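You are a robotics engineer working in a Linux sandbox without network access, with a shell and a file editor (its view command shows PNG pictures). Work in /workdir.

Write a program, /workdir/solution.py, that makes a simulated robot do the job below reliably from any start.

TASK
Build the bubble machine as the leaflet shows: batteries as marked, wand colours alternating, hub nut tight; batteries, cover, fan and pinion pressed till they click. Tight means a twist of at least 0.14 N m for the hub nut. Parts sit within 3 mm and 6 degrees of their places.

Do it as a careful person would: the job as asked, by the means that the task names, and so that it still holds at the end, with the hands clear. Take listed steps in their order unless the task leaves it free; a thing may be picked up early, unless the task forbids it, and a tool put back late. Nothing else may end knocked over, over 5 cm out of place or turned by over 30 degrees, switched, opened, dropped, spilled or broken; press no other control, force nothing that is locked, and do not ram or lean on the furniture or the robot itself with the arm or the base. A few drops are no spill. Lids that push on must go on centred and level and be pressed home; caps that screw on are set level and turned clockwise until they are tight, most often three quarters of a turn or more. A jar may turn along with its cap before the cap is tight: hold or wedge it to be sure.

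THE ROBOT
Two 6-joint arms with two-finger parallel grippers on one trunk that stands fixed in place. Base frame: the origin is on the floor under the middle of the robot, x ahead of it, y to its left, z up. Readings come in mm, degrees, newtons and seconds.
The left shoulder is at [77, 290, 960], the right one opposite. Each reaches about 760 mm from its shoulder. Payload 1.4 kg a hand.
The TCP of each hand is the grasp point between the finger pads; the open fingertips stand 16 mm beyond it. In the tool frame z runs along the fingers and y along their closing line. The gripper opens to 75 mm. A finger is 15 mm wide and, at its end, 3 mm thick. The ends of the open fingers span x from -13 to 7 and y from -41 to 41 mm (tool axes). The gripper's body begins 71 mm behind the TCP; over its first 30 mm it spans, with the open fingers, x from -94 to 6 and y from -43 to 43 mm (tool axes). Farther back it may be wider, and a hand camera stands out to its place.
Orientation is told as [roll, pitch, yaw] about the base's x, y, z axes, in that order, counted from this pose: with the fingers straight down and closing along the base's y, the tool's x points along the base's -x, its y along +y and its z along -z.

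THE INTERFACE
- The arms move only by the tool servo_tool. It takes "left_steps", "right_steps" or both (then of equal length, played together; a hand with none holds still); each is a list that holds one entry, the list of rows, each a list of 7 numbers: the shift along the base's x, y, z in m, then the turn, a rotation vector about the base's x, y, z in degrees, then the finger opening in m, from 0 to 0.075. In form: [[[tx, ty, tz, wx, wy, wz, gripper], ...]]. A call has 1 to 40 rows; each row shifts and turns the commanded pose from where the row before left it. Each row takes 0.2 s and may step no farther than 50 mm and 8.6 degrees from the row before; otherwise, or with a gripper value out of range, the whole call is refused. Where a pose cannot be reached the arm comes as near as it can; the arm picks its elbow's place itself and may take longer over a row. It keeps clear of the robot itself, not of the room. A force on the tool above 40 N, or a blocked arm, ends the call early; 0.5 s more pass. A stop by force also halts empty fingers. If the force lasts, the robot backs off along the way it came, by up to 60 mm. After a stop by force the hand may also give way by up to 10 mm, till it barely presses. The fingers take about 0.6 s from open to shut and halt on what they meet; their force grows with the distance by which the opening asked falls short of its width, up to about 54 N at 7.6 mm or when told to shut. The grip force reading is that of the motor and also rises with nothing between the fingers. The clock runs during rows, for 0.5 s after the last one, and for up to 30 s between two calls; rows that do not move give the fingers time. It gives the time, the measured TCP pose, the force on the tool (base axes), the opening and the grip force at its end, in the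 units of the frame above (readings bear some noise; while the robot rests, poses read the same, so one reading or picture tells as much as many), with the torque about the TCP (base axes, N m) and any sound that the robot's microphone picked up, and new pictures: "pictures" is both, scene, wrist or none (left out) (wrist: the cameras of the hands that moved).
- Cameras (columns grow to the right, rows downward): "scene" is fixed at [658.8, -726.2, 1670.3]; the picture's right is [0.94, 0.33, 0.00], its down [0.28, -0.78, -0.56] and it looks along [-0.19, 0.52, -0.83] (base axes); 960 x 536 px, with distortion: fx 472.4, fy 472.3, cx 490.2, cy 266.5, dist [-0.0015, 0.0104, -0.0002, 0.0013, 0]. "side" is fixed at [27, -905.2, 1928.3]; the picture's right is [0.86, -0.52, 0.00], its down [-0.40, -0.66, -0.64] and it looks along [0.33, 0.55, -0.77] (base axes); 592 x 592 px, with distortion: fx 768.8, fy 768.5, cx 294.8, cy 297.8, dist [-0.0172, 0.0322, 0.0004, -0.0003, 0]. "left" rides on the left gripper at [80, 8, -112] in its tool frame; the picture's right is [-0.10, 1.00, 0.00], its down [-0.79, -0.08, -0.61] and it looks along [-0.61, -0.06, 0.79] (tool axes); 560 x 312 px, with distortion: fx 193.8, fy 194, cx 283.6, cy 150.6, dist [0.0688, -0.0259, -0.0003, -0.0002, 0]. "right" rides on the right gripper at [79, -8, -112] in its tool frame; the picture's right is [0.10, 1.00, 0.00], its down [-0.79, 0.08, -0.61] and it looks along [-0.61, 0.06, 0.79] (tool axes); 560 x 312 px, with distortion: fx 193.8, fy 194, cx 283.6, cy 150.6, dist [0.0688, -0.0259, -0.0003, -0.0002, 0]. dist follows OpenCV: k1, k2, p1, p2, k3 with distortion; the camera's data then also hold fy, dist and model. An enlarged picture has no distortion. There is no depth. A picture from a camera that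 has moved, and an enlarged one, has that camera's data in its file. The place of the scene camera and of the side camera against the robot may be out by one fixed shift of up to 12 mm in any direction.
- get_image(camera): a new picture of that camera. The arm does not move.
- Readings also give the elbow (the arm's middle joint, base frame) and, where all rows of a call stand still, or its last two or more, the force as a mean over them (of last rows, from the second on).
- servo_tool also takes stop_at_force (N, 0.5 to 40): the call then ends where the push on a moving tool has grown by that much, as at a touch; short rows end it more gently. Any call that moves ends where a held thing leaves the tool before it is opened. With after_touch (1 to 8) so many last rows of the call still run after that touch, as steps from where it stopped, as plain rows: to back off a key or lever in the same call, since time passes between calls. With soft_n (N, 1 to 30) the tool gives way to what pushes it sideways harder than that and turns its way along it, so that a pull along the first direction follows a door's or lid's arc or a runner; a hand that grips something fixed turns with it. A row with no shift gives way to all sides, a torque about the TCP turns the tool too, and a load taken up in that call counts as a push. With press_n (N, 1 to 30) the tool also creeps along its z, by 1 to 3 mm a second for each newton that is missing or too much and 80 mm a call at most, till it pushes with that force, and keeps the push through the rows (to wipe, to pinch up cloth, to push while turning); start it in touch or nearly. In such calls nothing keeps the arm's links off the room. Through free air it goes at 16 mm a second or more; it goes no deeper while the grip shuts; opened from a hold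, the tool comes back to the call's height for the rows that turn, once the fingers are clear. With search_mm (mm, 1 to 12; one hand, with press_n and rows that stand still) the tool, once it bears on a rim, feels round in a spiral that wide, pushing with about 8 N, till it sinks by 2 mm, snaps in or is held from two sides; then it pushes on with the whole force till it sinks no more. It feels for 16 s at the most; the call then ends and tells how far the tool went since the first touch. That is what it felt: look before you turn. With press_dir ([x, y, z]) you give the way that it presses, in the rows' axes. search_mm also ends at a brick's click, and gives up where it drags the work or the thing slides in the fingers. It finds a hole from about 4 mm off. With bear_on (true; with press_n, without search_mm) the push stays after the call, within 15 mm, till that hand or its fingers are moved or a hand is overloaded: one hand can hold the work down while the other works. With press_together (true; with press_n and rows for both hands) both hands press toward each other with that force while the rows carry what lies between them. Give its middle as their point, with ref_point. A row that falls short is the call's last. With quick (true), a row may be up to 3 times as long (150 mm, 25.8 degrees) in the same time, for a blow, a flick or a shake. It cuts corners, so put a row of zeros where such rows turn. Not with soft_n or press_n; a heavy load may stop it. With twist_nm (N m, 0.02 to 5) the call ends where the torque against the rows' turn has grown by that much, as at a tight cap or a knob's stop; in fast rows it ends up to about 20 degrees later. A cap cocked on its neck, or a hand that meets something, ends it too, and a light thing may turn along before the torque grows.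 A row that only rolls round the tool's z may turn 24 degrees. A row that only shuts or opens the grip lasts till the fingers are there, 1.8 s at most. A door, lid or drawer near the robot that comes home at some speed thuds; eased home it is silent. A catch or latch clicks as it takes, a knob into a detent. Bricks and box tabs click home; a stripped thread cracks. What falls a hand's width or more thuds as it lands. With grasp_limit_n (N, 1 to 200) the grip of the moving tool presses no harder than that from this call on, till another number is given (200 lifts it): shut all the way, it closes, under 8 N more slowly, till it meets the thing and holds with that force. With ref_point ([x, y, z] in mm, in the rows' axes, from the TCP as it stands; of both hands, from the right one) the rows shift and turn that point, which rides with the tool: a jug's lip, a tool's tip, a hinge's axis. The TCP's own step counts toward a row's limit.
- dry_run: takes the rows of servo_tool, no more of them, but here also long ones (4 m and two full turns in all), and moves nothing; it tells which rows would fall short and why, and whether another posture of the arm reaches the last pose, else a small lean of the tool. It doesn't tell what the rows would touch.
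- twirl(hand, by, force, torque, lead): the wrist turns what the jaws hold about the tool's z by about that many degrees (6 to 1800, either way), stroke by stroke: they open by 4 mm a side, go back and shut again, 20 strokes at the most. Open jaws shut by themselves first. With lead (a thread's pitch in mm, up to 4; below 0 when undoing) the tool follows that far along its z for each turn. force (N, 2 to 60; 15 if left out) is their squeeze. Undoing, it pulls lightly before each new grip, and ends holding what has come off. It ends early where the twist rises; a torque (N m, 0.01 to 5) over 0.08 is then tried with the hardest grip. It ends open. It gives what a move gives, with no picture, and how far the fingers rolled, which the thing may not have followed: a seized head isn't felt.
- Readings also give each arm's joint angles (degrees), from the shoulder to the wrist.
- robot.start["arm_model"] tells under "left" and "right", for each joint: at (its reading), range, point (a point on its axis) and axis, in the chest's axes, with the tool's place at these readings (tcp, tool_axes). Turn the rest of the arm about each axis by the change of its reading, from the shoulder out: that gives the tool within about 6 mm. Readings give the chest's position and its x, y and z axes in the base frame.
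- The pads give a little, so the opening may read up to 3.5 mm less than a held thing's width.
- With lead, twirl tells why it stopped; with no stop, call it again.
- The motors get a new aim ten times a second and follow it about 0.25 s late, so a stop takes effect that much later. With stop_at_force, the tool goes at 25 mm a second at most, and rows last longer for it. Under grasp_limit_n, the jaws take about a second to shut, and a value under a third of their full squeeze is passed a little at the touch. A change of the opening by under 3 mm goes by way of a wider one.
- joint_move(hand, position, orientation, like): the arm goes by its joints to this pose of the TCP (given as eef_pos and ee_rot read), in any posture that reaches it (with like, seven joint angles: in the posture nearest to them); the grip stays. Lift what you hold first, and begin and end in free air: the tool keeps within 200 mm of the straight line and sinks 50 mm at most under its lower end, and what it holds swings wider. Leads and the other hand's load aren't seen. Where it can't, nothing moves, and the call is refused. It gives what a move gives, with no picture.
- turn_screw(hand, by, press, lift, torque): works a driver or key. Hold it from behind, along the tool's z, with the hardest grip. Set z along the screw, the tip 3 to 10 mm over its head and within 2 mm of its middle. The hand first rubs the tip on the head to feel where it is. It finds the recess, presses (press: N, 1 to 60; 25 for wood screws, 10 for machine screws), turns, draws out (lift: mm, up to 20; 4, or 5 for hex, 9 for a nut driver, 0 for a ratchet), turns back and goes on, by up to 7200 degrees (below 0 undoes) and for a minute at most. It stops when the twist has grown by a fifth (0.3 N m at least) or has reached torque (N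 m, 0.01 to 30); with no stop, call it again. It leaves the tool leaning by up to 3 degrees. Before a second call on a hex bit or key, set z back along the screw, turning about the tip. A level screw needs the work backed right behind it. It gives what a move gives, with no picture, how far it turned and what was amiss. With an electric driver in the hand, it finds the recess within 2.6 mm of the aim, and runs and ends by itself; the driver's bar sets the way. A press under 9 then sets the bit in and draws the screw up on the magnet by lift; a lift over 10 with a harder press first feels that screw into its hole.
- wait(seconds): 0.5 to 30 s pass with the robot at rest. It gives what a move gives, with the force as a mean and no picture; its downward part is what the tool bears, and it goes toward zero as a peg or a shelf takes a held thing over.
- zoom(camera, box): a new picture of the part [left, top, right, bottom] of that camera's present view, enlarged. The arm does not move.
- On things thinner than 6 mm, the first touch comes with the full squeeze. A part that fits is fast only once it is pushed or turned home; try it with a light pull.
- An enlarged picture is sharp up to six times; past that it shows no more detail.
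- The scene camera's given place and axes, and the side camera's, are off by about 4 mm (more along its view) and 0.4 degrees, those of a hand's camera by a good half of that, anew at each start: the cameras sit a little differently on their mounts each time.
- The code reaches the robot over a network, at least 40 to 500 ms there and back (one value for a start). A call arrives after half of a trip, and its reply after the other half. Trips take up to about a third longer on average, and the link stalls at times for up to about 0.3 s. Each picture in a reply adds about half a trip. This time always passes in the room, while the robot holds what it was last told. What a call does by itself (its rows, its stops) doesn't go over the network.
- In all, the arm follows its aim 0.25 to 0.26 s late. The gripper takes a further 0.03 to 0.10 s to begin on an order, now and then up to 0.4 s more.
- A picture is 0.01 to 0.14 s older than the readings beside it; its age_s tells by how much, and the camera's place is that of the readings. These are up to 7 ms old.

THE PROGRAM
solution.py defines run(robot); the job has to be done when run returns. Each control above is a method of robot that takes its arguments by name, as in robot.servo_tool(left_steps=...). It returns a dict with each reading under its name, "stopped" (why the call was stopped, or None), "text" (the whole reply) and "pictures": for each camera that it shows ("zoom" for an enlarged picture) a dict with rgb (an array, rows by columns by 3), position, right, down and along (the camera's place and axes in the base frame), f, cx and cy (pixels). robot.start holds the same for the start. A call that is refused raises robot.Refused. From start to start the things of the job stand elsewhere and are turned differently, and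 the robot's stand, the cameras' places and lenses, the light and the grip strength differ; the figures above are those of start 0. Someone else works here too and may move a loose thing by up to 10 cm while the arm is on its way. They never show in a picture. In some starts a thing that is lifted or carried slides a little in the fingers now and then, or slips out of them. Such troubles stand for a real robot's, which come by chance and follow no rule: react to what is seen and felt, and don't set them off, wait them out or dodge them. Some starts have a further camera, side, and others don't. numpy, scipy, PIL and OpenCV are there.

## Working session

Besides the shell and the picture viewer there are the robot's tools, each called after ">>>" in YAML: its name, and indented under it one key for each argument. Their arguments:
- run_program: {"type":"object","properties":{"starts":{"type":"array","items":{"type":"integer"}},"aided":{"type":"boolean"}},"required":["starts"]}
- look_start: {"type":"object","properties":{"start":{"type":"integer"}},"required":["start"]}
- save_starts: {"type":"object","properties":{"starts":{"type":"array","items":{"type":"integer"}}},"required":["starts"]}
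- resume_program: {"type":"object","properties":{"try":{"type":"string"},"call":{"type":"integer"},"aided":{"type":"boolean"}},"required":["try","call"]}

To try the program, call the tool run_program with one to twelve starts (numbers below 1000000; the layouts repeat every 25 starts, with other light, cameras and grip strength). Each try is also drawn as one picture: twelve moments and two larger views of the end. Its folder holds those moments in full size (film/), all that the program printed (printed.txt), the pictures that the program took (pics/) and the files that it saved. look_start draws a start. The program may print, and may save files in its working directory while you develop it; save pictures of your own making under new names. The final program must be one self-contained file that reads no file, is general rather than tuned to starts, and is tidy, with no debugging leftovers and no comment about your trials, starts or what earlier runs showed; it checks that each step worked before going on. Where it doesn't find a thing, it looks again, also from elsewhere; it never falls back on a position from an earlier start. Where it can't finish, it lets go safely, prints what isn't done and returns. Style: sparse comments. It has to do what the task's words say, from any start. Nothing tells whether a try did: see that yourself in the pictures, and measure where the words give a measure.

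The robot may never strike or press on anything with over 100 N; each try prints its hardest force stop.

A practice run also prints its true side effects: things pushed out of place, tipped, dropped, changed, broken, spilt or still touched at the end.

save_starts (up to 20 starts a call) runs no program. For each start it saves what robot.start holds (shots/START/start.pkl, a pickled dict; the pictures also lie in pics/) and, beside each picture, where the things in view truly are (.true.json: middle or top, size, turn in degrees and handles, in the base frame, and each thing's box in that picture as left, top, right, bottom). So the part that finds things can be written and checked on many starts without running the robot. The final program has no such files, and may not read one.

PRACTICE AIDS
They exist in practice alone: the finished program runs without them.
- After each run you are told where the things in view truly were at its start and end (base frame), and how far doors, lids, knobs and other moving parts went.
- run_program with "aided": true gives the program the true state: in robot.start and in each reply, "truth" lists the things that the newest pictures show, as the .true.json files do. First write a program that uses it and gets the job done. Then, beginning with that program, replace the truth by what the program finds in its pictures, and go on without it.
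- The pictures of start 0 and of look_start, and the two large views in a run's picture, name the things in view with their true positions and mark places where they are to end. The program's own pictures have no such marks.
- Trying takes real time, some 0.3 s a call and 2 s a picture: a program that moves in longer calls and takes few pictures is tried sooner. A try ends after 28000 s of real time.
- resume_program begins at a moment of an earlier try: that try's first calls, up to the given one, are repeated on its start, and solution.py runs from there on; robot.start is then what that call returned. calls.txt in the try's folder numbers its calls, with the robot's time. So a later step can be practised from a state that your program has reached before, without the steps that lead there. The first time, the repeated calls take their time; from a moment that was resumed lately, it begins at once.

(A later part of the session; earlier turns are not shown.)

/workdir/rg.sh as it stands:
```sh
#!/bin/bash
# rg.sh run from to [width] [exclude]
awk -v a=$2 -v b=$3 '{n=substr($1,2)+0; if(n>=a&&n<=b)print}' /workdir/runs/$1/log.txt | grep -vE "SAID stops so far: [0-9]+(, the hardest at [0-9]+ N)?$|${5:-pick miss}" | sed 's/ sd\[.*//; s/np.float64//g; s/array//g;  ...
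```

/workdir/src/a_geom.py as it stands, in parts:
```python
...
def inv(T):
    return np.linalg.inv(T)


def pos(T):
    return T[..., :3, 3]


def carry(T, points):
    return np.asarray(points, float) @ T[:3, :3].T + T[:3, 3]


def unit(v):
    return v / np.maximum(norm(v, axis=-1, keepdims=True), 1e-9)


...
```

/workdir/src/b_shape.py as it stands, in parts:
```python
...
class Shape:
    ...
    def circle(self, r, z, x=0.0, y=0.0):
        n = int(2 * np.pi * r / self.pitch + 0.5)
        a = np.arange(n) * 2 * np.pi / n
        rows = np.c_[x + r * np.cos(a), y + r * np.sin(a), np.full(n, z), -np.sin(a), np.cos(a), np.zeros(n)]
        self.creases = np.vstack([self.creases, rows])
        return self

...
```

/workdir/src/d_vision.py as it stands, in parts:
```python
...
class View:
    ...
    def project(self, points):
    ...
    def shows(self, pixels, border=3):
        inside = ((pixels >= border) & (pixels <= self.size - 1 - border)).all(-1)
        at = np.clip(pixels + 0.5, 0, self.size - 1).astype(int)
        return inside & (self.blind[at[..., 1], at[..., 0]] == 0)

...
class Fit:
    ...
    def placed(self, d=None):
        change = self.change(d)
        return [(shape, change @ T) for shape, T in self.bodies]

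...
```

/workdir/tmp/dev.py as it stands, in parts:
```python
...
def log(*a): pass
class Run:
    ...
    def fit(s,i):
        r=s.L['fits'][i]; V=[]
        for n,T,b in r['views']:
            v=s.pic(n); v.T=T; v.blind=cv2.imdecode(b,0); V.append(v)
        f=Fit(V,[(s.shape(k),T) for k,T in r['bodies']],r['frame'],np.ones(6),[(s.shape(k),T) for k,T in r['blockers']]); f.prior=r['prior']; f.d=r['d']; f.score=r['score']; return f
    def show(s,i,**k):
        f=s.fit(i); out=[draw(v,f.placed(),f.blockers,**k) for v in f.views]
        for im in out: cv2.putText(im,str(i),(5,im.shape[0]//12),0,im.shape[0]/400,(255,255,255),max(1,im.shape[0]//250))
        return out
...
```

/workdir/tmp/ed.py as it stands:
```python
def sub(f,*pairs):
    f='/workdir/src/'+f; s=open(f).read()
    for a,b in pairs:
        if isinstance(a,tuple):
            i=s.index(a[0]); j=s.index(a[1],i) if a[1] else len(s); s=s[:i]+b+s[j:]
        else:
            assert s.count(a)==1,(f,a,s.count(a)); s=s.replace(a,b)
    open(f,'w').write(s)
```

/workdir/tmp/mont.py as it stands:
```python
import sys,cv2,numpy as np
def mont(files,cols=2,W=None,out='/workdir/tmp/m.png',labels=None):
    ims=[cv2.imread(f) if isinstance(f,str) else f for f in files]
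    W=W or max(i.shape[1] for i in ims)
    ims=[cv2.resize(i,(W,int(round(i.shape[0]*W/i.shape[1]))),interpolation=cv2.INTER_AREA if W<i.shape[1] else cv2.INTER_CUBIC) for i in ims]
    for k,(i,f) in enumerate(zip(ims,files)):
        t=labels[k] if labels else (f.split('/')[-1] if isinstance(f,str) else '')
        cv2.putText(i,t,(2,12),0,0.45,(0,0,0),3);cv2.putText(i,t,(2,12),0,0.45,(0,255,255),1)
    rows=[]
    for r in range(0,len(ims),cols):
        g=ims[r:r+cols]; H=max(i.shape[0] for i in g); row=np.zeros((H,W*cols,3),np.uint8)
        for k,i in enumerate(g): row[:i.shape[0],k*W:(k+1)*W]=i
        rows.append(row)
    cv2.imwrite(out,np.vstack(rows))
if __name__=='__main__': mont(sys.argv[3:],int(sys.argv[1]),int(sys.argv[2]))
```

```bash
cd /workdir; python sm.py '024_*' 1200; cat src/e_find.py
```

```text
6: FETCH pinion 10.69 FETCH hub nut DRAG FETCH hub nut 19.57 |115 battery:l !121 lies the other way ro |122 battery:l !128 lies the other way ro |129 battery:l !133 lies the other way ro |134 battery:l !139 lies the other way ro |140 battery:l !144 lies the other way ro |145 battery:l !151 lies the other way ro |152 battery:l !156 lies the other way ro |157 battery:l !162 lies the other way ro |163 battery:l !167 lies the other way ro |168 battery:l !174 lies the other way ro |175 battery:l !179 lies the other way ro |180 battery:l !186 lies the other way ro |187 battery:l !191 lies the other way ro |192 battery:l !197 lies the other way ro |
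26: .....|234 pinion:l !247DROP ........|554 yellow:r p ok .....|790 hub nut:r ok sx14 ok |
27: FETCH yellow DRAG FETCH yellow 10.91 .....|273 pinion:r !280 not where was ...........|687 yellow:lr ..|785 pink:r px10 !917 does not go in |929 pink:l px10 !1071 does not go in |1082 pink:l px10 !1229 does not go in |1240 pink:l px10 !1394 does not go in |1405 pink:l px10 !1552 does not go in !1556DROP ok |1565 hub nut:r ok sx15 ok |
28: |56 battery:l gone fan motor !58 something has been mo ...|167 gear motor:l !170 something has been mo ..............|697 yellow:rl .|760 pink:rr .|823 hub nut:r ok sx14 ok |
30: .|103 battery:l !111 lies the other way ro |112 battery:l !117 lies the other way ro |118 battery:l !126 lies the other way ro |127 battery:l !132 lies the other way ro |133 battery:l !139 lies the other way ro |140 battery:l !145 lies the other way ro |146 battery:l !155 lies the other way ro |156 battery:l !161 lies the other way ro |162 battery:l !170 lies the other way ro |171 battery:l !176 lies the other way ro |177 battery:l !185 lies the other way ro |186 battery:l !191 lies the other way ro |192 battery:l !200 lies the other way ro |201 battery:l !206 lies the other way ro |
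33: FETCH fan motor 21.98 ...............|626 pink:r px2 ok .|721 yellow:rr ..|823 hub nut:r ok sx14 ok |
34: ....|193 fan motor:r gone fan motor !197 something has been mo ........|491 hub: DRAG .....|697 yellow:rl DRAG |715 yellow:rr !718 not where was |722 yellow:rr |743 yellow:r !757 the grip missed |764 yellow:r !774 the grip missed |781 yellow:r !791 the grip missed |798 yellow: !798 out of reach |802 yellow: !802 out of reach |806 yellow: !806 out of reach |810 yellow: !810 out of reach |814 yellow:r !827 the grip missed |834 yellow: !834 out of reach |838 yellow: !838 out of reach |842 yellow: !842 out of reach |
35: ........|365 fan duct:lr ..........|773 pink:rr .|833 hub nut:r ok sx14 ok |
38: FETCH yellow 23.91 DRAG FETCH yellow 7.27 ............|517 hub:r DRAG |535 hub:r p ok .|622 pink:r p ok .|710 yellow:r p ok ..|843 hub nut:r ok sx14 ok |
42: ..|118 cover:l gone cover !122 something has been mo ..|197 fan motor:l p ok |250 pinion:l p ok .........|614 pink:r px3 ok |688 yellow:rr DRAG .|741 yellow: DRAG |755 yellow:rr ..|852 hub nut:r ok sx14 ok |


# ---------------------------------------------------------------- finding parts

# Blueness and greenness, as logarithms of ratios of the colour channels.
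COLOURS = {"table": (0.15, 0.17), "plain": (0.05, -0.01), "yellow": (-1.05, 0.4), "orange": (-1.2, 0.02),
           "copper": (-0.7, 0.11), "red": (-1.0, -0.38), "pink": (-0.25, -0.35), "purple": (0.42, -0.4),
           "navy": (0.9, -0.14), "blue": (1.1, 0.08), "teal": (1.0, 0.46), "green": (0.27, 0.52)}


def colour_shares(rgb):
    """For each named colour, how likely each pixel is to show it."""
    r, g, b = cv2.split(np.log(cv2.GaussianBlur(rgb.astype(np.float32), (0, 0), 0.7) + 12))
    blueness, greenness = b - r, g - (r + b) / 2
    shares = {}
    for name, centre in COLOURS.items():
        spread = np.diag([0.15, 0.04]) ** 2 + (name != "table") * 0.07 * np.outer(centre, centre)
        (uu, uv), (_, vv) = inv(spread).tolist()
        u, v = blueness - centre[0], greenness - centre[1]
        miss = uu * u * u + 2 * uv * u * v + vv * v * v
        shares[name] = (1 + miss / 10) ** -6 / float(np.sqrt(np.linalg.det(spread)))
    total = sum(shares.values())
    return {name: share / total for name, share in shares.items()}


class Thing:
    def __init__(self, kind, T, score=1.0, parent=None):
        self.kind, self.T, self.score, self.parent = kind, T, score, parent

    @property
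    def body(self):
        return self.kind.shape, self.T

    @property
    def middle(self):
        return carry(self.T, self.kind.middle)


def clearance(points, things):
    """Each point's distance from the table and from these things."""
    room = points[:, 2] - TABLE
    for thing in things:
        near = norm(points - thing.middle, axis=1) < thing.kind.radius + 25
        if near.any():
            room[near] = np.minimum(room[near], thing.kind.shape.distance(carry(inv(thing.T), points[near])))
    return room


def silhouette(view, thing, grow=0.0):
    """The pixels, as indices into the picture, that a thing covers."""
    box = view.project(carry(thing.T, thing.kind.points))
    pad = (grow + 6) * view.scale(thing.middle) + 2
    low = np.clip(box.min(0) - pad, 0, view.size).astype(int)
    high = np.clip(box.max(0) + pad, 0, view.size).astype(int)
    mask = np.zeros(view.blind.shape, bool)
    if (high > low).all():
        rows, columns = np.mgrid[low[1]:high[1], low[0]:high[0]]
        back = inv(thing.T)
        behind = carry(back, view.on_plane(np.c_[columns.ravel(), rows.ravel()], TABLE - 30))
        mask[rows, columns] = thing.kind.shape.hides(behind, carry(back, pos(view.T)), grow).reshape(rows.shape)
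    return mask


def hidden(points, eye, things):
    """Which of these points the things hide from an eye."""
    centre = points.mean(0)
    way, spread = eye - centre, norm(points - centre, axis=1).max()
    found = np.zeros(len(points), bool)
    for thing in things:
        off = thing.middle - centre
        if norm(off - way * np.clip(off @ way / (way @ way), 0, 1)) < thing.kind.radius + spread:
            found |= thing.kind.shape.hides(carry(inv(thing.T), points), carry(inv(thing.T), eye))
    return found


def in_view(view, thing, others):
    """The share of a thing that a view shows."""
    points, eye = carry(thing.T, thing.kind.points[::3]), pos(view.T)
    seen = view.shows(view.project(points)) & ((points - eye) @ view.T[:3, 2] > 25)
    return (seen & ~hidden(points, eye, [other for other in others if other is not thing])).mean()


def likeness(view, shares, free, thing):
    """How well a thing's silhouette is filled with its colours and set off from what lies round it."""
    blur = 1 / view.scale(thing.middle)
    inside = silhouette(view, thing) & free
    around = silhouette(view, thing, 5 + 2 * blur) & ~silhouette(view, thing, 2 + blur) & free
    if inside.sum() < 12 or around.sum() < 12:
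        return 0.0
    filled = sum(shares[name][inside] for name in thing.kind.colours).mean()
    spilt = sum(shares[name][around] for name in {"plain", *thing.kind.colours}).mean()
    return float(np.sqrt(filled) * (1 - spilt) ** 2)


def turn_right_way(view, thing):
    """Takes the less blue end of a battery for its plus end; tells whether that changed its pose."""
    if thing.kind is BATTERY:
        ends = view.project(carry(thing.T, [(0, 0, 17), (0, 0, -17)]))
        plus, minus = (np.log(cv2.getRectSubPix(view.rgb, (7, 7), tuple(end)).mean((0, 1)) + 12) for end in ends)
        if plus[2] - plus[0] > minus[2] - minus[0] + 0.1:
            thing.T = thing.T @ rx(180)
            return True
    return False


def spot(view, kinds, known=(), toppled=False):
    """The things of these kinds that lie on the table in a view."""
    shares = colour_shares(view.rgb)
    free = view.blind == 0
    for thing in known:
        free &= ~silhouette(view, thing, 3.0)
    found = []
    for kind in kinds:
        mask = ((sum(shares[name] for name in kind.colours) > 0.4) & free).astype(np.uint8)
        _, _, stats, centres = cv2.connectedComponentsWithStats(cv2.morphologyEx(mask, cv2.MORPH_CLOSE, np.ones((3, 3))))
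        for area, centre in zip(stats[1:, 4], centres[1:]):
            for rest in kind.rests if toppled else kind.rests[:1]:
                middle = carry(rest, kind.middle)
                at = view.on_plane(centre, TABLE + middle[2])[0]
                size = kind.radius * view.scale(at)
                if not (120 < at[0] < 900 and abs(at[1]) < 850 and max(0.2 * size ** 2, 12) < area < 5 * size ** 2):
                    continue
                yaws = kind.yaws(rest, 12)
                sigma = [25, 25, view.doubt, 0.3, 0.3, 1e3 if len(yaws) > 1 else 0]
                cell = max(1.0, size / 22)
                fit = Fit([view], [(kind.shape, shift(*(at - middle)) @ rest)], shift(*at), sigma,
                          [thing.body for thing in known])
                fit.search(0.6 * size, spins(yaws), min(len(yaws), 2 if rest is kind.rests[0] else 6), cell,
                           (0.06 * kind.radius, 1.2, 0.6))
                thing = Thing(kind, fit.placed()[0][1], fit.score * (1 if rest is kind.rests[0] else 0.85))
                turn_right_way(view, thing)
                thing.score *= likeness(view, shares, free, thing) * in_view(view, thing, ()) ** 3
                found.append(thing)
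    return distinct(thing for thing in found if thing.score > 0.1)


def fresh_edges(view, things):
    """A view's edges without those of known things."""
    tensor = view.tensor().copy()
    points = outline(view, [thing.body for thing in things], spacing=1.5)[0]
    for pixel, scale in zip(view.project(points).round().astype(int).tolist(), view.scale(points)):
        cv2.circle(tensor, pixel, int(0.6 * scale + 1.5), (0, 0, 0), -1)
    return tensor


def rummage(views, kind, point, things):
    """The likeliest places of a part that has fallen onto other things near a point, where it may lie askew."""
    tensors = [fresh_edges(view, things) for view in views]
    shares = [sum(colour_shares(view.rgb)[name] for name in kind.colours) for view in views]
    tilts = [np.eye(4), *rx([-22, 22]), *ry([-22, 22])]
    poses = [tilt @ rz(yaw) @ rest for rest in kind.rests for yaw in kind.yaws(rest, 20) for tilt in tilts]
    found = []
    for view, tensor, share in zip(views, tensors, shares):
        scale = view.scale(point)
        tensor = tensor * (cv2.dilate(share, np.ones((int(3 * scale) + 3,) * 2)) > 0.4)[..., None]
        guesses = [Fit([view], [(kind.shape, shift(*point - carry(T, kind.middle)) @ T)], shift(*point),
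                       [200, 200, 8, 6, 6, 6], tensors=[tensor]).search(110 * scale, keep=2, cell=1.5 * scale, widths=(2, 1))
                   for T in poses]
        for guess in sorted(guesses, key=lambda fit: -fit.score)[:8]:
            thing = Thing(kind, guess.placed()[0][1])
            steps = np.outer(range(-120, 80, 2), unit(thing.middle - pos(view.T)))
            free = np.array([clearance(carry(thing.T, kind.points) + step, things).min() > 0 for step in steps])
            for step in steps[1:][free[:-1] & ~free[1:]]:
                fit = Fit(views, [(kind.shape, shift(*step) @ thing.T)], shift(*thing.middle + step), [10, 10, 10, 15, 15, 15],
                          [each.body for each in things], tensors).refine((4, 3, 2, 1.3, 0.8, 0.5))
                found.append(Thing(kind, fit.placed()[0][1], fit.score * min(fit.count / 100, 1)))
    resting = [thing for thing in found if abs(clearance(carry(thing.T, kind.points), things).min()) < 3]
    log("rummage", None, [(round(t.score, 2), t.middle.round(), t.T[:3, 2].round(1)) for t in distinct(resting)[:3]])  #D
    return distinct(resting)


def distinct(things):
    kept = []
    for thing in sorted(things, key=lambda thing: -thing.score):
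        if all(norm((thing.middle - other.middle)[:2]) > 0.5 * (thing.kind.radius + other.kind.radius) for other in kept):
            kept.append(thing)
    return kept
```

```bash
cd /workdir && ./rg.sh 024_start30 103 128 140; grep -n "measure" runs/024_start6/log.txt | sed -n 8,14p | cut -c1-120
```

```text
103 locate left 1 #36 0.27 n1131 d[0.7 0.0 1.3 -0. 0.1 -0.05]
103 locate left 9 #37 0.54 n1085 d[1.1 -0. 1.1 -0.0 -0.1 0.22]
103 free #38 0.64 n228 d[0.4 -0.2 -0.7 0.3 0.0 -6.6 ]
103 RESULT battery [0.0 -0.3 -0.7 0.3 0.0 0.0] #39 0.59 n229 d[0.0 -0.3 -0. -0. -0. 0.03]
103 PLAN battery [('left', 14, (12.0), ([-25., 61., 62., 59., -26., -89.]), ([-37., 63., 56., 41., -15., -51.]))]
106 locate left 4 #40 0.45 n1022 d[-1.1 -0.4 -1.1 0.0 0.2 -0.15]
107 measure battery #41 0.79 n232 d[-0.8 -0.5 -0.9 0.2 -0.1 -0.1 ]
109 measure battery #42 0.81 n234 d[-0.0 0.2 0.0 0. -0. -0.07]
111 measure battery #43 0.79 n234 d[-0.0 0.0 0.0 -0.1 0.0 0.11]
111 SETBACK it lies the other way round
112 base #44 0.62 n1978 d[0.0 -0.0 0. -0. 0. -0.05]
112 PLAN battery [('left', 14, (12.5), ([-33., 63., 58., 66., 23., 100.]), ([-37., 62., 57., 40., -15., -51.]))]
116 locate left 4 #45 0.45 n1112 d[0.1 2.4 0.4 0.6 -0.2 0.08]
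117 measure battery #46 0.73 n238 d[0.2 0.2 -0.3 -0.4 0.2 0.07]
117 SETBACK it lies the other way round
118 base #47 0.62 n1972 d[0.0 -0.0 0. -0. 0. -0.05]
118 PLAN battery [('left', 14, (11.8), ([-25., 60., 64., 59., -26., -89.]), ([-37., 62., 58., 40., -15., -52.]))]
121 locate left 4 #48 0.44 n1017 d[0.4 -2.8 1.0 -0.3 0.2 -0.26]
122 measure battery #49 0.78 n234 d[-0.7 -0.7 -1.3 0.2 -0.1 0.06]
124 measure battery #50 0.82 n234 d[0.2 0.4 0.0 0.1 -0.0 0.01]
126 measure battery #51 0.79 n234 d[0.1 -0.0 0.3 -0.1 0.0 0.01]
126 SETBACK it lies the other way round
127 base #52 0.62 n1977 d[0.0 -0.0 0. -0. 0. -0.05]
127 PLAN battery [('left', 14, (12.6), ([-33., 64., 58., 66., 23., 100.]), ([-37., 63., 57., 41., -16., -51.]))]
57:[96 168s] measure hub nut #35 score 0.73 n60 d[-0.44  0.47  0.15  0.09 -0.17  0.  ] sd[0.78 0.54 0.14 0.27 0.25 0.  ]
62:[100 171s] measure hub nut #36 score 0.82 n59 d[ 0.44 -0.3   1.63 -0.05  0.13 -0.  ] sd[0.81 0.57 0.1  0.25 0.24 0.  
77:[119 199s] measure battery #41 score 0.71 n233 d[-0.58  2.24  1.71 -0.12 -0.02  0.87] sd[0.05 0.39 0.47 0.31 0.4  0.1
79:[121 202s] measure battery #42 score 0.76 n232 d[0.19 0.04 0.37 0.65 0.11 0.35] sd[0.06 0.43 0.33 0.25 0.4  0.12]
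85:[126 208s] measure battery #46 score 0.71 n233 d[-0.14 -0.18 -0.43  0.26  0.12  0.44] sd[0.16 0.41 0.43 0.31 0.38 0.1
87:[128 211s] measure battery #47 score 0.74 n229 d[ 0.41 -0.39  1.39  0.32  0.15 -0.01] sd[0.19 0.45 0.29 0.28 0.38 0.1
92:[133 217s] measure battery #50 score 0.65 n235 d[-0.14 -0.06  2.01 -0.43 -0.07 -0.15] sd[0.04 0.16 0.5  0.34 0.4  0.1
```

```bash
cd /workdir/tmp && cat > q2.py <<'E'
from dev import *
ims=[]
for name,ids in (('024_start30',(41,42,43,46)),('024_start6',(41,42,46,47))):
    R=Run(name)
    for i in ids:
        f=R.fit(i); v=f.views[0]; T=f.placed()[0][1]
        im=v.rgb[:,:,::-1].copy()
        ends=v.project(carry(T,[(0,0,17),(0,0,-17)]))
        for e,c in zip(ends,((0,0,255),(255,255,255))):
            print(i,cv2.getRectSubPix(v.rgb,(7,7),tuple(e)).mean((0,1)))
            cv2.circle(im,tuple(int(x) for x in e),6,c,2)
        ims.append(im)
mont(ims,4,1400)
E
python q2.py
```

```text
41 [92.59 68.2  60.1 ]
41 [19.39 29.47 64.45]
42 [29.61 41.94 85.22]
42 [20.63 30.9  63.55]
43 [23.73 30.39 54.02]
43 [22.63 25.73 39.14]
46 [16.96 25.78 60.88]
46 [86.67 55.92 25.73]
41 [88.61 66.22 49.02]
41 [20.14 30.84 67.18]
42 [21.49 31.96 60.55]
42 [23.22 30.57 53.76]
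46 [43.22 43.92 67.47]
46 [23.51 34.53 71.18]
47 [32.06 39.39 62.27]
47 [27.49 31.59 47.51]
```

View /workdir/tmp/m.png

```text
read_image /workdir/tmp/m.png failed: ret.returncode=1, ret.stderr=b'convert: the picture is 5600x1560 pixels; each side may be at most 4096\n'
```

```bash
cd /workdir/tmp && cat mont.py; sed -i 's/mont(ims,4,1400)/mont(ims,4,350)/' q2.py && python q2.py >/dev/null
```

```text
import sys,cv2,numpy as np
def mont(files,cols=2,W=None,out='/workdir/tmp/m.png',labels=None):
    ims=[cv2.imread(f) if isinstance(f,str) else f for f in files]
    W=W or max(i.shape[1] for i in ims)
    ims=[cv2.resize(i,(W,int(round(i.shape[0]*W/i.shape[1]))),interpolation=cv2.INTER_AREA if W<i.shape[1] else cv2.INTER_CUBIC) for i in ims]
    for k,(i,f) in enumerate(zip(ims,files)):
        t=labels[k] if labels else (f.split('/')[-1] if isinstance(f,str) else '')
        cv2.putText(i,t,(2,12),0,0.45,(0,0,0),3);cv2.putText(i,t,(2,12),0,0.45,(0,255,255),1)
    rows=[]
    for r in range(0,len(ims),cols):
        g=ims[r:r+cols]; H=max(i.shape[0] for i in g); row=np.zeros((H,W*cols,3),np.uint8)
        for k,i in enumerate(g): row[:i.shape[0],k*W:(k+1)*W]=i
        rows.append(row)
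    cv2.imwrite(out,np.vstack(rows))
if __name__=='__main__': mont(sys.argv[3:],int(sys.argv[1]),int(sys.argv[2]))
```

View /workdir/tmp/m.png

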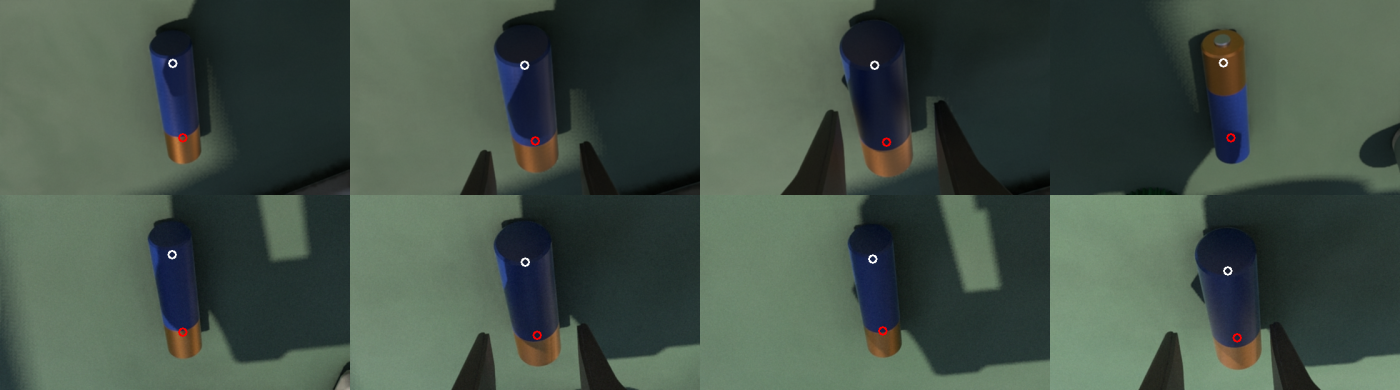

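```bash
cd /workdir/tmp && python - <<'E'
from ed import sub
sub('e_find.py',
("""        ends = view.project(carry(thing.T, [(0, 0, 17), (0, 0, -17)]))
""","""        facing = 7 * unit(carry(inv(thing.T), pos(view.T)) * (1, 1, 0))
        ends = view.project(carry(thing.T, facing + [(0, 0, 17), (0, 0, -17)]))
"""),
("minus[2] - minus[0] + 0.1:","minus[2] - minus[0] + 0.1 and view.shows(ends).all():"))
E
cat > q3.py <<'E'
from dev import *
for d in sorted(glob.glob('/workdir/runs/02[134]_*')):
    R=Run(os.path.basename(d)); out=[]
    for i,r in enumerate(R.L['fits']):
        if r['tag']=='measure' and r['bodies'][0][0][0]=='battery':
            f=R.fit(i); v=f.views[0]; T=f.placed()[0][1]
            facing = 7 * unit(carry(inv(T), pos(v.T)) * (1, 1, 0))
            ends = v.project(carry(T, facing + [(0, 0, 17), (0, 0, -17)]))
            plus, minus = (np.log(cv2.getRectSubPix(v.rgb, (7, 7), tuple(end)).mean((0, 1)) + 12) for end in ends)
            out.append(f"{plus[2]-plus[0]-minus[2]+minus[0]:.1f}"+('' if v.shows(ends).all() else '?'))
    print(os.path.basename(d),' '.join(out[:12]))
E
python q3.py; grep -n "def shows" -A6 ../src/d_vision.py
```

```text
021_start1 -1.7 -1.7 -1.7 -1.7 -1.7 -1.7 -1.7 -1.7
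021_start10 -1.8 -1.6 -1.4 -1.4 -1.9 -1.9 -1.8 -1.8
021_start11 -1.7 -1.7 -1.7 -1.8 -1.6 -1.6 -1.5 -1.5
021_start13 -1.8 -1.8 -1.7 -1.6 -1.8 -1.9 -1.8 -1.8
021_start16 -2.0 -1.7 -1.6 -1.5 -1.8 -1.8 -1.6 -1.5
021_start19 -1.8 -1.6 -1.5 -1.4 -1.8 -1.6 -1.5 -1.4
021_start3 -1.7 -1.7 -1.5 -1.4 -1.8 -1.9 -1.8 -1.7
021_start4 -2.0 -1.8 -1.6 -1.6 -1.8 -1.6 -1.5 -1.5
021_start5 -1.9 -1.8 -1.4 -1.4 -1.3 -1.7 -1.5 -1.5
021_start7 -1.7 -1.7 -1.6 -1.6 -1.8 -1.7 -1.7 -1.7
021_start8 -1.8 -1.8 -1.8 -1.8 -1.7 -1.6 -1.5 -1.4
021_start9 -1.7 -1.7 -1.6 -1.5 -1.7 -1.7 -1.5 -1.5
023_start14 -1.7 -1.6 -1.5 -1.4 -1.7 -1.8 -1.8 -1.6
023_start15 -1.7 -1.7 -1.5 -1.5 -1.8 -2.0 -1.9 -1.8
023_start29 -2.0 -1.8 -1.6 -1.6 -1.8 -1.6 -1.5 -1.5
023_start30 -1.7 -1.6 -1.5 -1.4 -1.7 -1.5 -1.3 -1.2
023_start32 -1.6 -1.7 -1.6 -1.6 -1.7 -1.7 -1.7 -1.7
023_start41 -1.8 -1.6 -1.5 -1.4 -1.8 -1.5 -1.5 -1.4
023_start44 -2.0 -1.8 -1.6 -1.4 -1.8 -1.6 -1.4 -1.4
023_start6 -1.6 -1.4 -1.2 -1.3 1.5 1.6 1.5 1.9 1.9 2.0 2.0 1.6
024_start26 -1.9 -2.0 -1.8 -1.7 -1.4 -1.7 -1.7 -1.7
024_start27 -1.7 -1.7 -1.7 -1.7 -1.8 -1.8 -1.7 -1.7
024_start28 -1.6 -1.7 -1.6 -1.5 -1.7 -1.7 -1.6 -1.6
024_start30 -1.7 -1.6 -1.4 -1.4 -1.7 -1.5 -1.3 1.9 -1.7 -1.5 -1.3 1.9
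024_start33 -1.7 -1.8 -1.8 -1.8 -1.8 -1.7 -1.7 -1.6
024_start34 -1.6 -1.6 -1.6 -1.6 -1.9 -1.9 -1.6 -1.6
024_start35 -2.0 -1.6 -1.4 -1.4 -1.7 -1.9 -1.8 -1.8
024_start38 -1.6 -1.7 -1.7 -1.6 -1.6 -1.6 -1.6 -1.6
024_start42 -1.7 -1.8 -1.7 -1.7 -1.8 -1.8 -1.8 -1.9
024_start6 -1.7 -1.4 -1.6 -1.4 1.5 -1.7 -1.5 1.5 -1.7 -1.4 1.4 -1.7
41:    def shows(self, pixels, border=3):
42-        inside = ((pixels >= border) & (pixels <= self.size - 1 - border)).all(-1)
43-        at = np.clip(pixels + 0.5, 0, self.size - 1).astype(int)
44-        return inside & (self.blind[at[..., 1], at[..., 0]] == 0)
45-
46-    def cover(self, corners):
47-        cv2.fillConvexPoly(self.blind, cv2.convexHull(np.round(self.project(corners)).astype(np.int32)), 1)
```

```bash
cd /workdir && ./rg.sh 024_start27 770 835 120 "pick miss|wheel|parent"
```

```text
770 locate right 0.7 #466 0.42 n1242 d[0.6 0.2 -0.6 -0.2 0.4 -0.13]
770 locate right 1 #468 0.40 n2480 d[-0.2 -0.1 -0.0 0.0 -0. -0.08]
770 in hand yellow wand #469 0.64 n329 d[-0.1 0.0 0.1 0.1 0.1 0.13]
771 lower 0 [-1.2 -0.0 10.5 0.1 0.1 -0.0] [1.5 0.5 0.5]
772 lower 0 [-1.2 -1.6 8.3 -0. 0.2 -0.2] [0.3 0.7 0.1]
773 lower 0 [-0.7 -0.9 5.6 0.0 0. -0.1] [1.4 0.2 1.3]
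774 lower 0 [-1.8 -0.4 1.5 0.0 0.1 -0.0] [0.4 0. -0.1]
775 lower 0 [0.1 -0.1 -0.2 0.1 -0.0 -0.0] [-2.2 -1.3 0.4]
776 press 6 [-1.1 0.2 -1.2 0. 0.1 0.0] [1.0 0.1 5.97]
779 locate right 1 #471 0.46 n1164 d[-0.6 0.4 0.3 0.0 -0.3 0.14]
779 locate right 1 #473 0.40 n2447 d[-0.1 0.0 -0.2 -0.0 0.0 -0.11]
780 locate left 1 #474 0.38 n1046 d[-0.4 0.3 -0.4 0.0 -0.0 0.07]
780 locate left 9 #475 0.38 n1048 d[-0.4 0.4 -0.4 0.0 -0.0 0.07]
780 in hand yellow wand #476 0.56 n413 d[-0.3 0.1 0.5 -0.2 -0.2 -0.38]
780 seated [0.7 0.0 -0.3 0.1 0. -0.2 ] [-1.2 -0.4 1.18]
784 locate right 1 #478 0.40 n1369 d[0.8 -0.2 0.9 -0.0 0.0 -0.02]
784 locate right 1 #480 0.33 n2664 d[-0.5 -0.5 0.2 0.2 0.0 0.01]
784 locate right 9 #481 0.33 n2651 d[-0.9 -0.7 0.5 0.2 0.0 -0.14]
785 locate left 1 #482 0.35 n1242 d[0.1 1.0 -0.7 -0.2 -0.0 -0.11]
785 locate left 9 #483 0.35 n1242 d[0.3 1.1 -1.1 -0.2 -0.0 -0.12]
785 free #484 0.59 n457 d[-0.2 0.3 -0.0 0.4 0.2 -0.46]
785 RESULT yellow wand [-0.2 0.3 -0.0 0.4 0.2 -0.1] #485 0.57 n455 d[-0.2 0.3 -0. 0. 0. -0.11]
785 PLAN pink wand [('right', 5, (14.6), ([-33., 62., 63., 66., 5., -32.]), ([38., 48., 71., 60., -10., 109.]))]
788 locate right 4 #486 0.50 n160 d[-3.7 -1.2 -1.4 -0.2 0.7 -0.41]
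789 measure pink wand #487 0.71 n331 d[0.7 -0.4 0.5 -0.3 -0.2 0.57]
791 measure pink wand #488 0.68 n278 d[-0.2 0.0 -0.4 -0.0 0.1 0.03]
793 measure pink wand #489 0.70 n274 d[0.5 0.3 -0.0 -0.0 -0.0 0.12]
795 measure pink wand #490 0.70 n277 d[-0.3 -0.2 0.5 -0.0 -0.0 -0.35]
797 gripped 4.2 5 [0.9 -0.4 0.01]
800 base #491 0.43 n2006 d[0.0 -0.1 0.8 0.3 0.0 0.21]
801 slid? #492 0.40 n218 d[3.9 -0.3 1.2 -0.0 21.8 -0.39]
801 in hand pink wand #493 0.54 n131 d[-1.5 0.1 1.8 0.2 -2.7 -0.33]
804 locate right 3 #494 0.52 n1498 d[0.5 0.5 0.6 -0.2 0.2 0.24]
804 locate right 1 #496 0.46 n3707 d[-0.3 -1.1 0.2 0.3 -0.2 -0.04]
805 locate left 3 #497 0.36 n1581 d[-1.5 1.5 -0.1 0. -0.1 0.23]
805 locate left 9 #498 0.35 n1583 d[-1.5 1.6 -0.1 0. -0.1 0.23]
805 in hand pink wand #499 0.48 n216 d[0.7 0.0 -1.5 0.1 0.7 -0.69]
805 aim [0.4 1.7 19.1 -0.3 -0.7 0.8] [0.3 -0.0 0.73]
808 locate right 0.7 #501 0.52 n1473 d[0.4 0.8 -0.8 -0.1 0.2 -0.02]
808 locate right 1 #503 0.43 n3728 d[-0.7 -0.8 -0.2 0.2 -0.4 -0.03]
808 in hand pink wand #504 0.63 n131 d[0.5 -0.0 -0.4 -0.2 0.4 -0.04]
809 lower 0 [0.9 0.0 17.5 -0.5 -0.6 0.2] [0.5 1.1 1.3]
810 lower 0 [1.5 0.2 16.8 -0.3 -0.8 0.1] [0.1 2.8 2.4]
811 press 3 [0.4 -0.0 15.2 -0.2 -0.5 0.0] [0.2 1.5 4.98]
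812 press 3 [0.3 0.0 15. -0.2 -0.4 0.4] [-0.8 0.3 5.67]
813 press 6 [-0.5 -0.3 14.4 -0.2 -0.3 0.2] [-0.7 1. 8.38]
814 PECK pink wand
817 locate right 1 #506 0.52 n1482 d[0.5 1.0 0.2 -0.3 0.3 0.02]
817 locate right 1 #508 0.46 n3712 d[-0.1 -0.9 0.1 0.2 -0.1 -0.02]
818 locate left 1 #509 0.36 n1568 d[0.2 0.4 0.1 -0.0 0.1 0.09]
818 locate left 9 #510 0.36 n1570 d[0.2 0.4 0.1 -0.0 0.1 0.09]
818 slid? #511 0.48 n229 d[-0.4 0. 0.3 -0.0 -0.2 0.28]
818 in hand pink wand #512 0.47 n229 d[-0.4 0. 0.3 -0.0 -0.2 0.28]
818 aim [1.2 -0.4 16.5 -0.0 -0.5 -1.1] [-2. -2.4 0.5]
820 lower 0 [-0.1 -1.0 15.7 -0.1 -0.6 -0.0] [-0.2 -0.1 1.3]
821 lower 0 [0.3 -1.2 15.2 -0.0 -0.7 -0.1] [-0.3 -0.4 2.7]
822 press 3 [-0.9 -1.6 14.4 -0.1 -0.2 0.3] [-0.3 -0.1 4.67]
823 press 6 [-1.3 -1.5 13.7 0.0 -0.2 0.2] [1.1 1.0 7.58]
824 PECK pink wand
827 locate right 1 #514 0.52 n1491 d[0.2 0.7 0.0 -0.2 0.1 0.08]
827 locate right 1 #516 0.46 n3699 d[0.0 -0.9 0.1 0.2 -0.0 -0.02]
828 locate left 1 #517 0.37 n1590 d[0.2 0.5 0.2 -0.0 0.0 0. ]
828 locate left 9 #518 0.37 n1591 d[0.2 0.6 0.2 -0.0 0.0 -0. ]
828 in hand pink wand #519 0.56 n219 d[0.1 -0.0 -0.0 -0.0 0.1 -0.03]
828 aim [-0.0 -0.3 16.5 -0.0 -0.5 -0.2] [-1.6 -1.8 0.7]
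830 lower 0 [0.3 -0. 15.8 -0.0 -0.2 0.0] [-1.9 -0.4 1.3]
831 lower 0 [0.6 0.3 15.6 -0.0 -0.3 0.0] [-0.7 -0.7 2.2]
832 press 3 [-0.2 -0.0 14.4 -0.0 0.0 0.1 ] [-0.8 -0.0 4.86]
833 press 3 [-0.1 0.1 14.5 0.0 0.0 -0.0] [-0.3 0.1 4.99]
834 press 6 [-1.2 -0.2 13.7 -0.0 0.2 0.1 ] [-0.5 0.0 7.22]
835 PECK pink wand
```

```bash
cd /workdir && grep -E "wheel|PLAN|RESULT" runs/024_start27/log.txt | awk '{n=substr($1,2)+0; if(n>=540&&n<=830)print}' | sed 's/ sd\[.*//; s/np.float64//g; s/array//g; s/  */ /g' | awk '/wheel/{printf "%s:%s:%s ",$4,$6,$NF; next}{print ""; print substr($0,1,110)}'; cd tmp; cat > q4.py <<'E'
from dev import *
R=Run('024_start27')
ims=[]
for i in (495,500,499): ims+=R.show(i,k=2,crop=1.2 if i!=499 else 2)
mont(ims,3,500)
E
python q4.py
```

```text
[573 861s] RESULT wand hub [-0.95 0.17 0.35 -0.47 0.12 0.25] #303 score 0.48 n523 d[-0.95 0.17 0. -0. -0. 0.25

[573 861s] PLAN yellow wand [('right', 12, (14.1), ([ 11., 24., 132., 2., -8., -17.]), ([ 27., 55., 56., 56., 
#314:0.56:-0.08] #321:0.56:-0.03] #326:0.23:] #334:0.55:-0.12] 
[609 911s] RESULT yellow wand [-1.34 -0.64 -0.3 0.14 0.5 0.88] #339 score 0.48 n383 d[-1.34 -0.64 -0. 0. 0. 0.

[609 911s] PLAN pink wand [('right', 5, (11.8), ([ 34., 42., 97., 44., -21., -93.]), ([20., 52., 60., 62., 18.
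#349:0.49:0.86] #355:0.50:-0.02] #360:0.44:-0.37] #368:0.51:] 
[647 965s] RESULT pink wand [-0.07 -0.36 0.06 -2.09 0.12 -0.98] #373 score 0.48 n490 d[-0.07 -0.36 0. -0. 0. -

[647 965s] PLAN pink wand [('right', 5, (14.5), ([-29., 27., 128., 6., -13., -28.]), ([26., 54., 59., 44., 3.,
#383:0.58:0.17] #391:0.59:-0.03] #396:0.59:-0.23] #403:0.58:-0.04] 
[687 1031s] RESULT pink wand [0.37 0.33 0.03 0.59 0.11 0.66] #408 score 0.53 n483 d[ 0.37 0.33 -0. 0. 0. 0.66]

[687 1031s] PLAN yellow wand [('left', 5, (6.6), ([-2., 59., 66., 39., 1., 4.]), ([-45., 45., 93., 31., 11., 4

[711 1070s] PLAN yellow wand [('right', 5, (8.3), ([ 45., 42., 97., 28., -14., -42.]), ([25., 40., 82., 40., 2
#426:0.51:-0.08] #432:0.50:-0.03] #437:0.43:0.84] #446:0.48:1.56] 
[747 1128s] RESULT yellow wand [-0.08 0.21 -0.3 -1.04 -0.06 -0.97] #450 score 0.51 n474 d[-0.08 0.21 -0. -0. 0

[747 1128s] PLAN yellow wand [('right', 32.4, (13.5), ([-28., 59., 67., 31., 0., 2.]), ([ 31., 49., 68., 43., 
#460:0.49:-0.58] #467:0.45:0.21] #472:0.44:0.83] #479:0.36:-7.94] 
[785 1187s] RESULT yellow wand [-0.25 0.31 -0.09 0.42 0.21 -0.11] #485 score 0.57 n455 d[-0.25 0.31 -0. 0. 0. 

[785 1187s] PLAN pink wand [('right', 5, (14.6), ([-33., 62., 63., 66., 5., -32.]), ([ 38., 48., 71., 60., -10
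#495:0.50:] #502:0.45:-0.08] #507:0.50:0.86] #515:0.50:0.39] 
```

View /workdir/tmp/m.png

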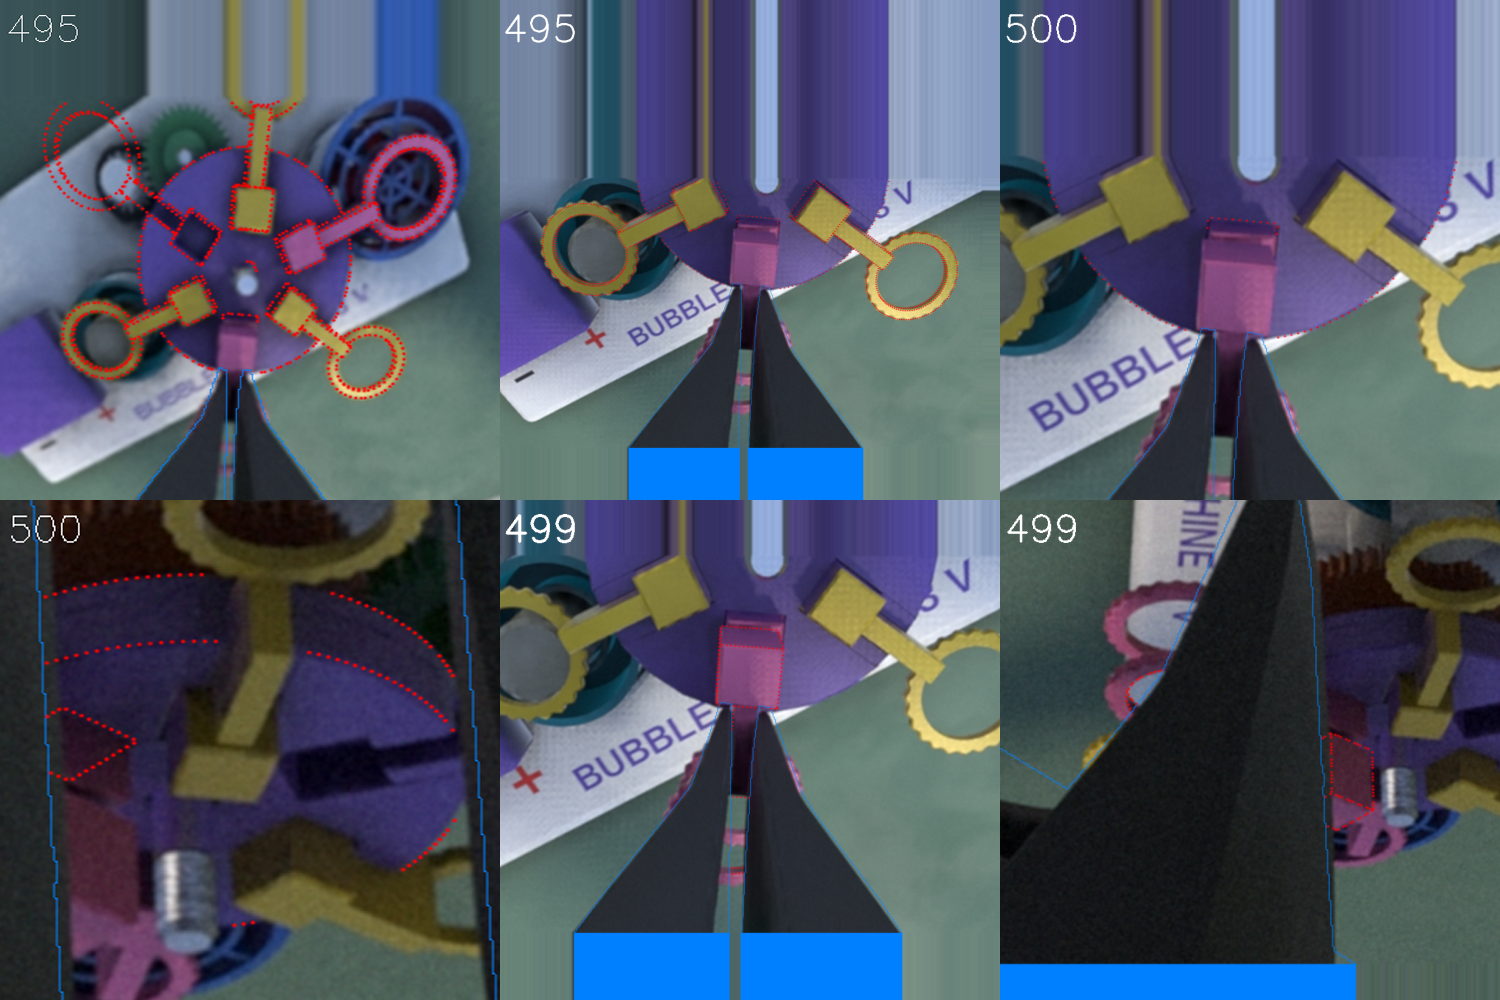

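```bash
cd /workdir && ./rg.sh 024_start34 697 760 170 "pick miss|wheel|parent|locate"; grep -n "#495" runs/024_start27/log.txt | cut -c1-100
```

```text
697 free #414 0.63 n509 d[-0.6 -0.4 0.0 -0.4 0.2 0.01]
697 RESULT yellow wand [-0.5 -0.2 0.0 -0.4 0.2 -0.2] #415 0.62 n510 d[-0.5 -0.2 -0. -0. 0. -0.22]
697 PLAN yellow wand [('right', 12, (34.7), ([-14., 83., 33., 9., 4., 5.]), ([38., 36., 132., -30., 43., 39.])), ('left', 5, (46.8), ([-40., 25., 130., 2., -22., -49.]), 
697 DRAG yellow wand [-18.3 75.7 60.0 -18.8 6.7 -58.9] [-104.5 25.8 3.4 3.6 14.5 -0. ] [1.9 -4.1 20.12]
700 measure yellow wand #416 0.66 n258 d[-0.4 -3.7 4.1 -0.4 -0.3 0.1 ]
705 touch [-1.1 -0.8 -2.9 0.2 0.5 -0.1] [0.8 0.1 4.62]
706 pulled [-8.3 -0.1 -17.2 -0.0 2.4 -0.5] [3.3 -0.9 0.98]
714 base #419 0.50 n2635 d[0.2 1.0 -0. -0. 0. 0.18]
715 PLAN yellow wand [('right', 5, (8.1), ([-17., 66., 54., 33., 16., 26.]), ([-36., 35., 115., 1., 6., 9.])), ('right', 5, (20.0), ([-36., 48., 86., 37., 5., 9.]), ([24.
718 measure yellow wand #422 0.15 n370 d[5.2 10.1 2.6 0.1 -0.0 1.88]
718 SETBACK it is not where it was
719 base #423 0.50 n2634 d[0.2 1.0 -0. -0. 0. 0.18]
722 PLAN yellow wand [('right', 5, (8.1), ([-15., 68., 51., 31., 6., 9.]), ([-37., 35., 116., -1., 6., 9.])), ('right', 5, (20.1), ([-36., 47., 87., 35., 5., 9.]), ([25.,
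725 measure yellow wand #427 0.49 n353 d[-5.1 0.7 2.4 -0.0 0.2 1.02]
727 measure yellow wand #428 0.44 n388 d[0.9 1.3 1.1 0.3 -0.0 0.04]
729 measure yellow wand #429 0.48 n378 d[-0.0 -1.6 -1.5 -0.3 0.3 -0.14]
732 measure yellow wand #430 0.47 n385 d[0.3 -0.2 -0.0 0.3 0.2 -0.28]
734 gripped 4.0 5 [-0.9 0.2 0.24]
737 slid? #433 0.65 n195 d[0.9 -0.3 -8.0 -1.0 -5.9 0.95]
737 in hand yellow wand #434 0.65 n195 d[0.9 -0.3 -8.0 -1.0 -5.9 0.95]
739 lower 0 [2.8 -1.2 11.3 -0.1 -0.8 -0.1] [0.4 0.3 3.9]
740 lower 0 [2.7 -1.3 11.0 -0.1 -0.8 -0.2] [-0.6 2.7 3.5]
743 PLAN yellow wand [('right', 5, (11.8), ([-36., 49., 84., 38., 4., 9.]), ([24., 46., 72., 68., -5., -110.]))]
747 measure yellow wand #436 0.56 n364 d[0.0 -0.1 0.2 -0.0 -0.5 0.07]
749 measure yellow wand #437 0.53 n392 d[-0.7 0.2 1.4 0.3 -0.9 0.25]
751 measure yellow wand #438 0.54 n405 d[-0.3 -0.1 -0.8 0.0 -0.6 -0.09]
755 measure yellow wand #439 0.56 n403 d[0.6 0.0 -0.9 0.1 -0.4 -0.12]
757 gripped 0.0 5 [1.1 -0.7 -0.2 ]
757 SETBACK the grip missed
760 base #440 0.50 n2635 d[0.2 1.0 -0. -0. 0. 0.18]
845:[804 1226s] wheel  #495 score 0.50 n1927 d[-0.64 -0.83  0.43  0.   -0.   -0.2 ] sd[0.03 0.02 0.0
```

```bash
cd /workdir/tmp; cat > q4.py <<'E'
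from dev import *
R=Run('024_start34')
ims=[]
for i in (416,422,427,434,436,439): ims+=R.show(i,k=2,crop=1.3)
mont(ims,6,260)
E
python q4.py
```

```text
(no output)
```

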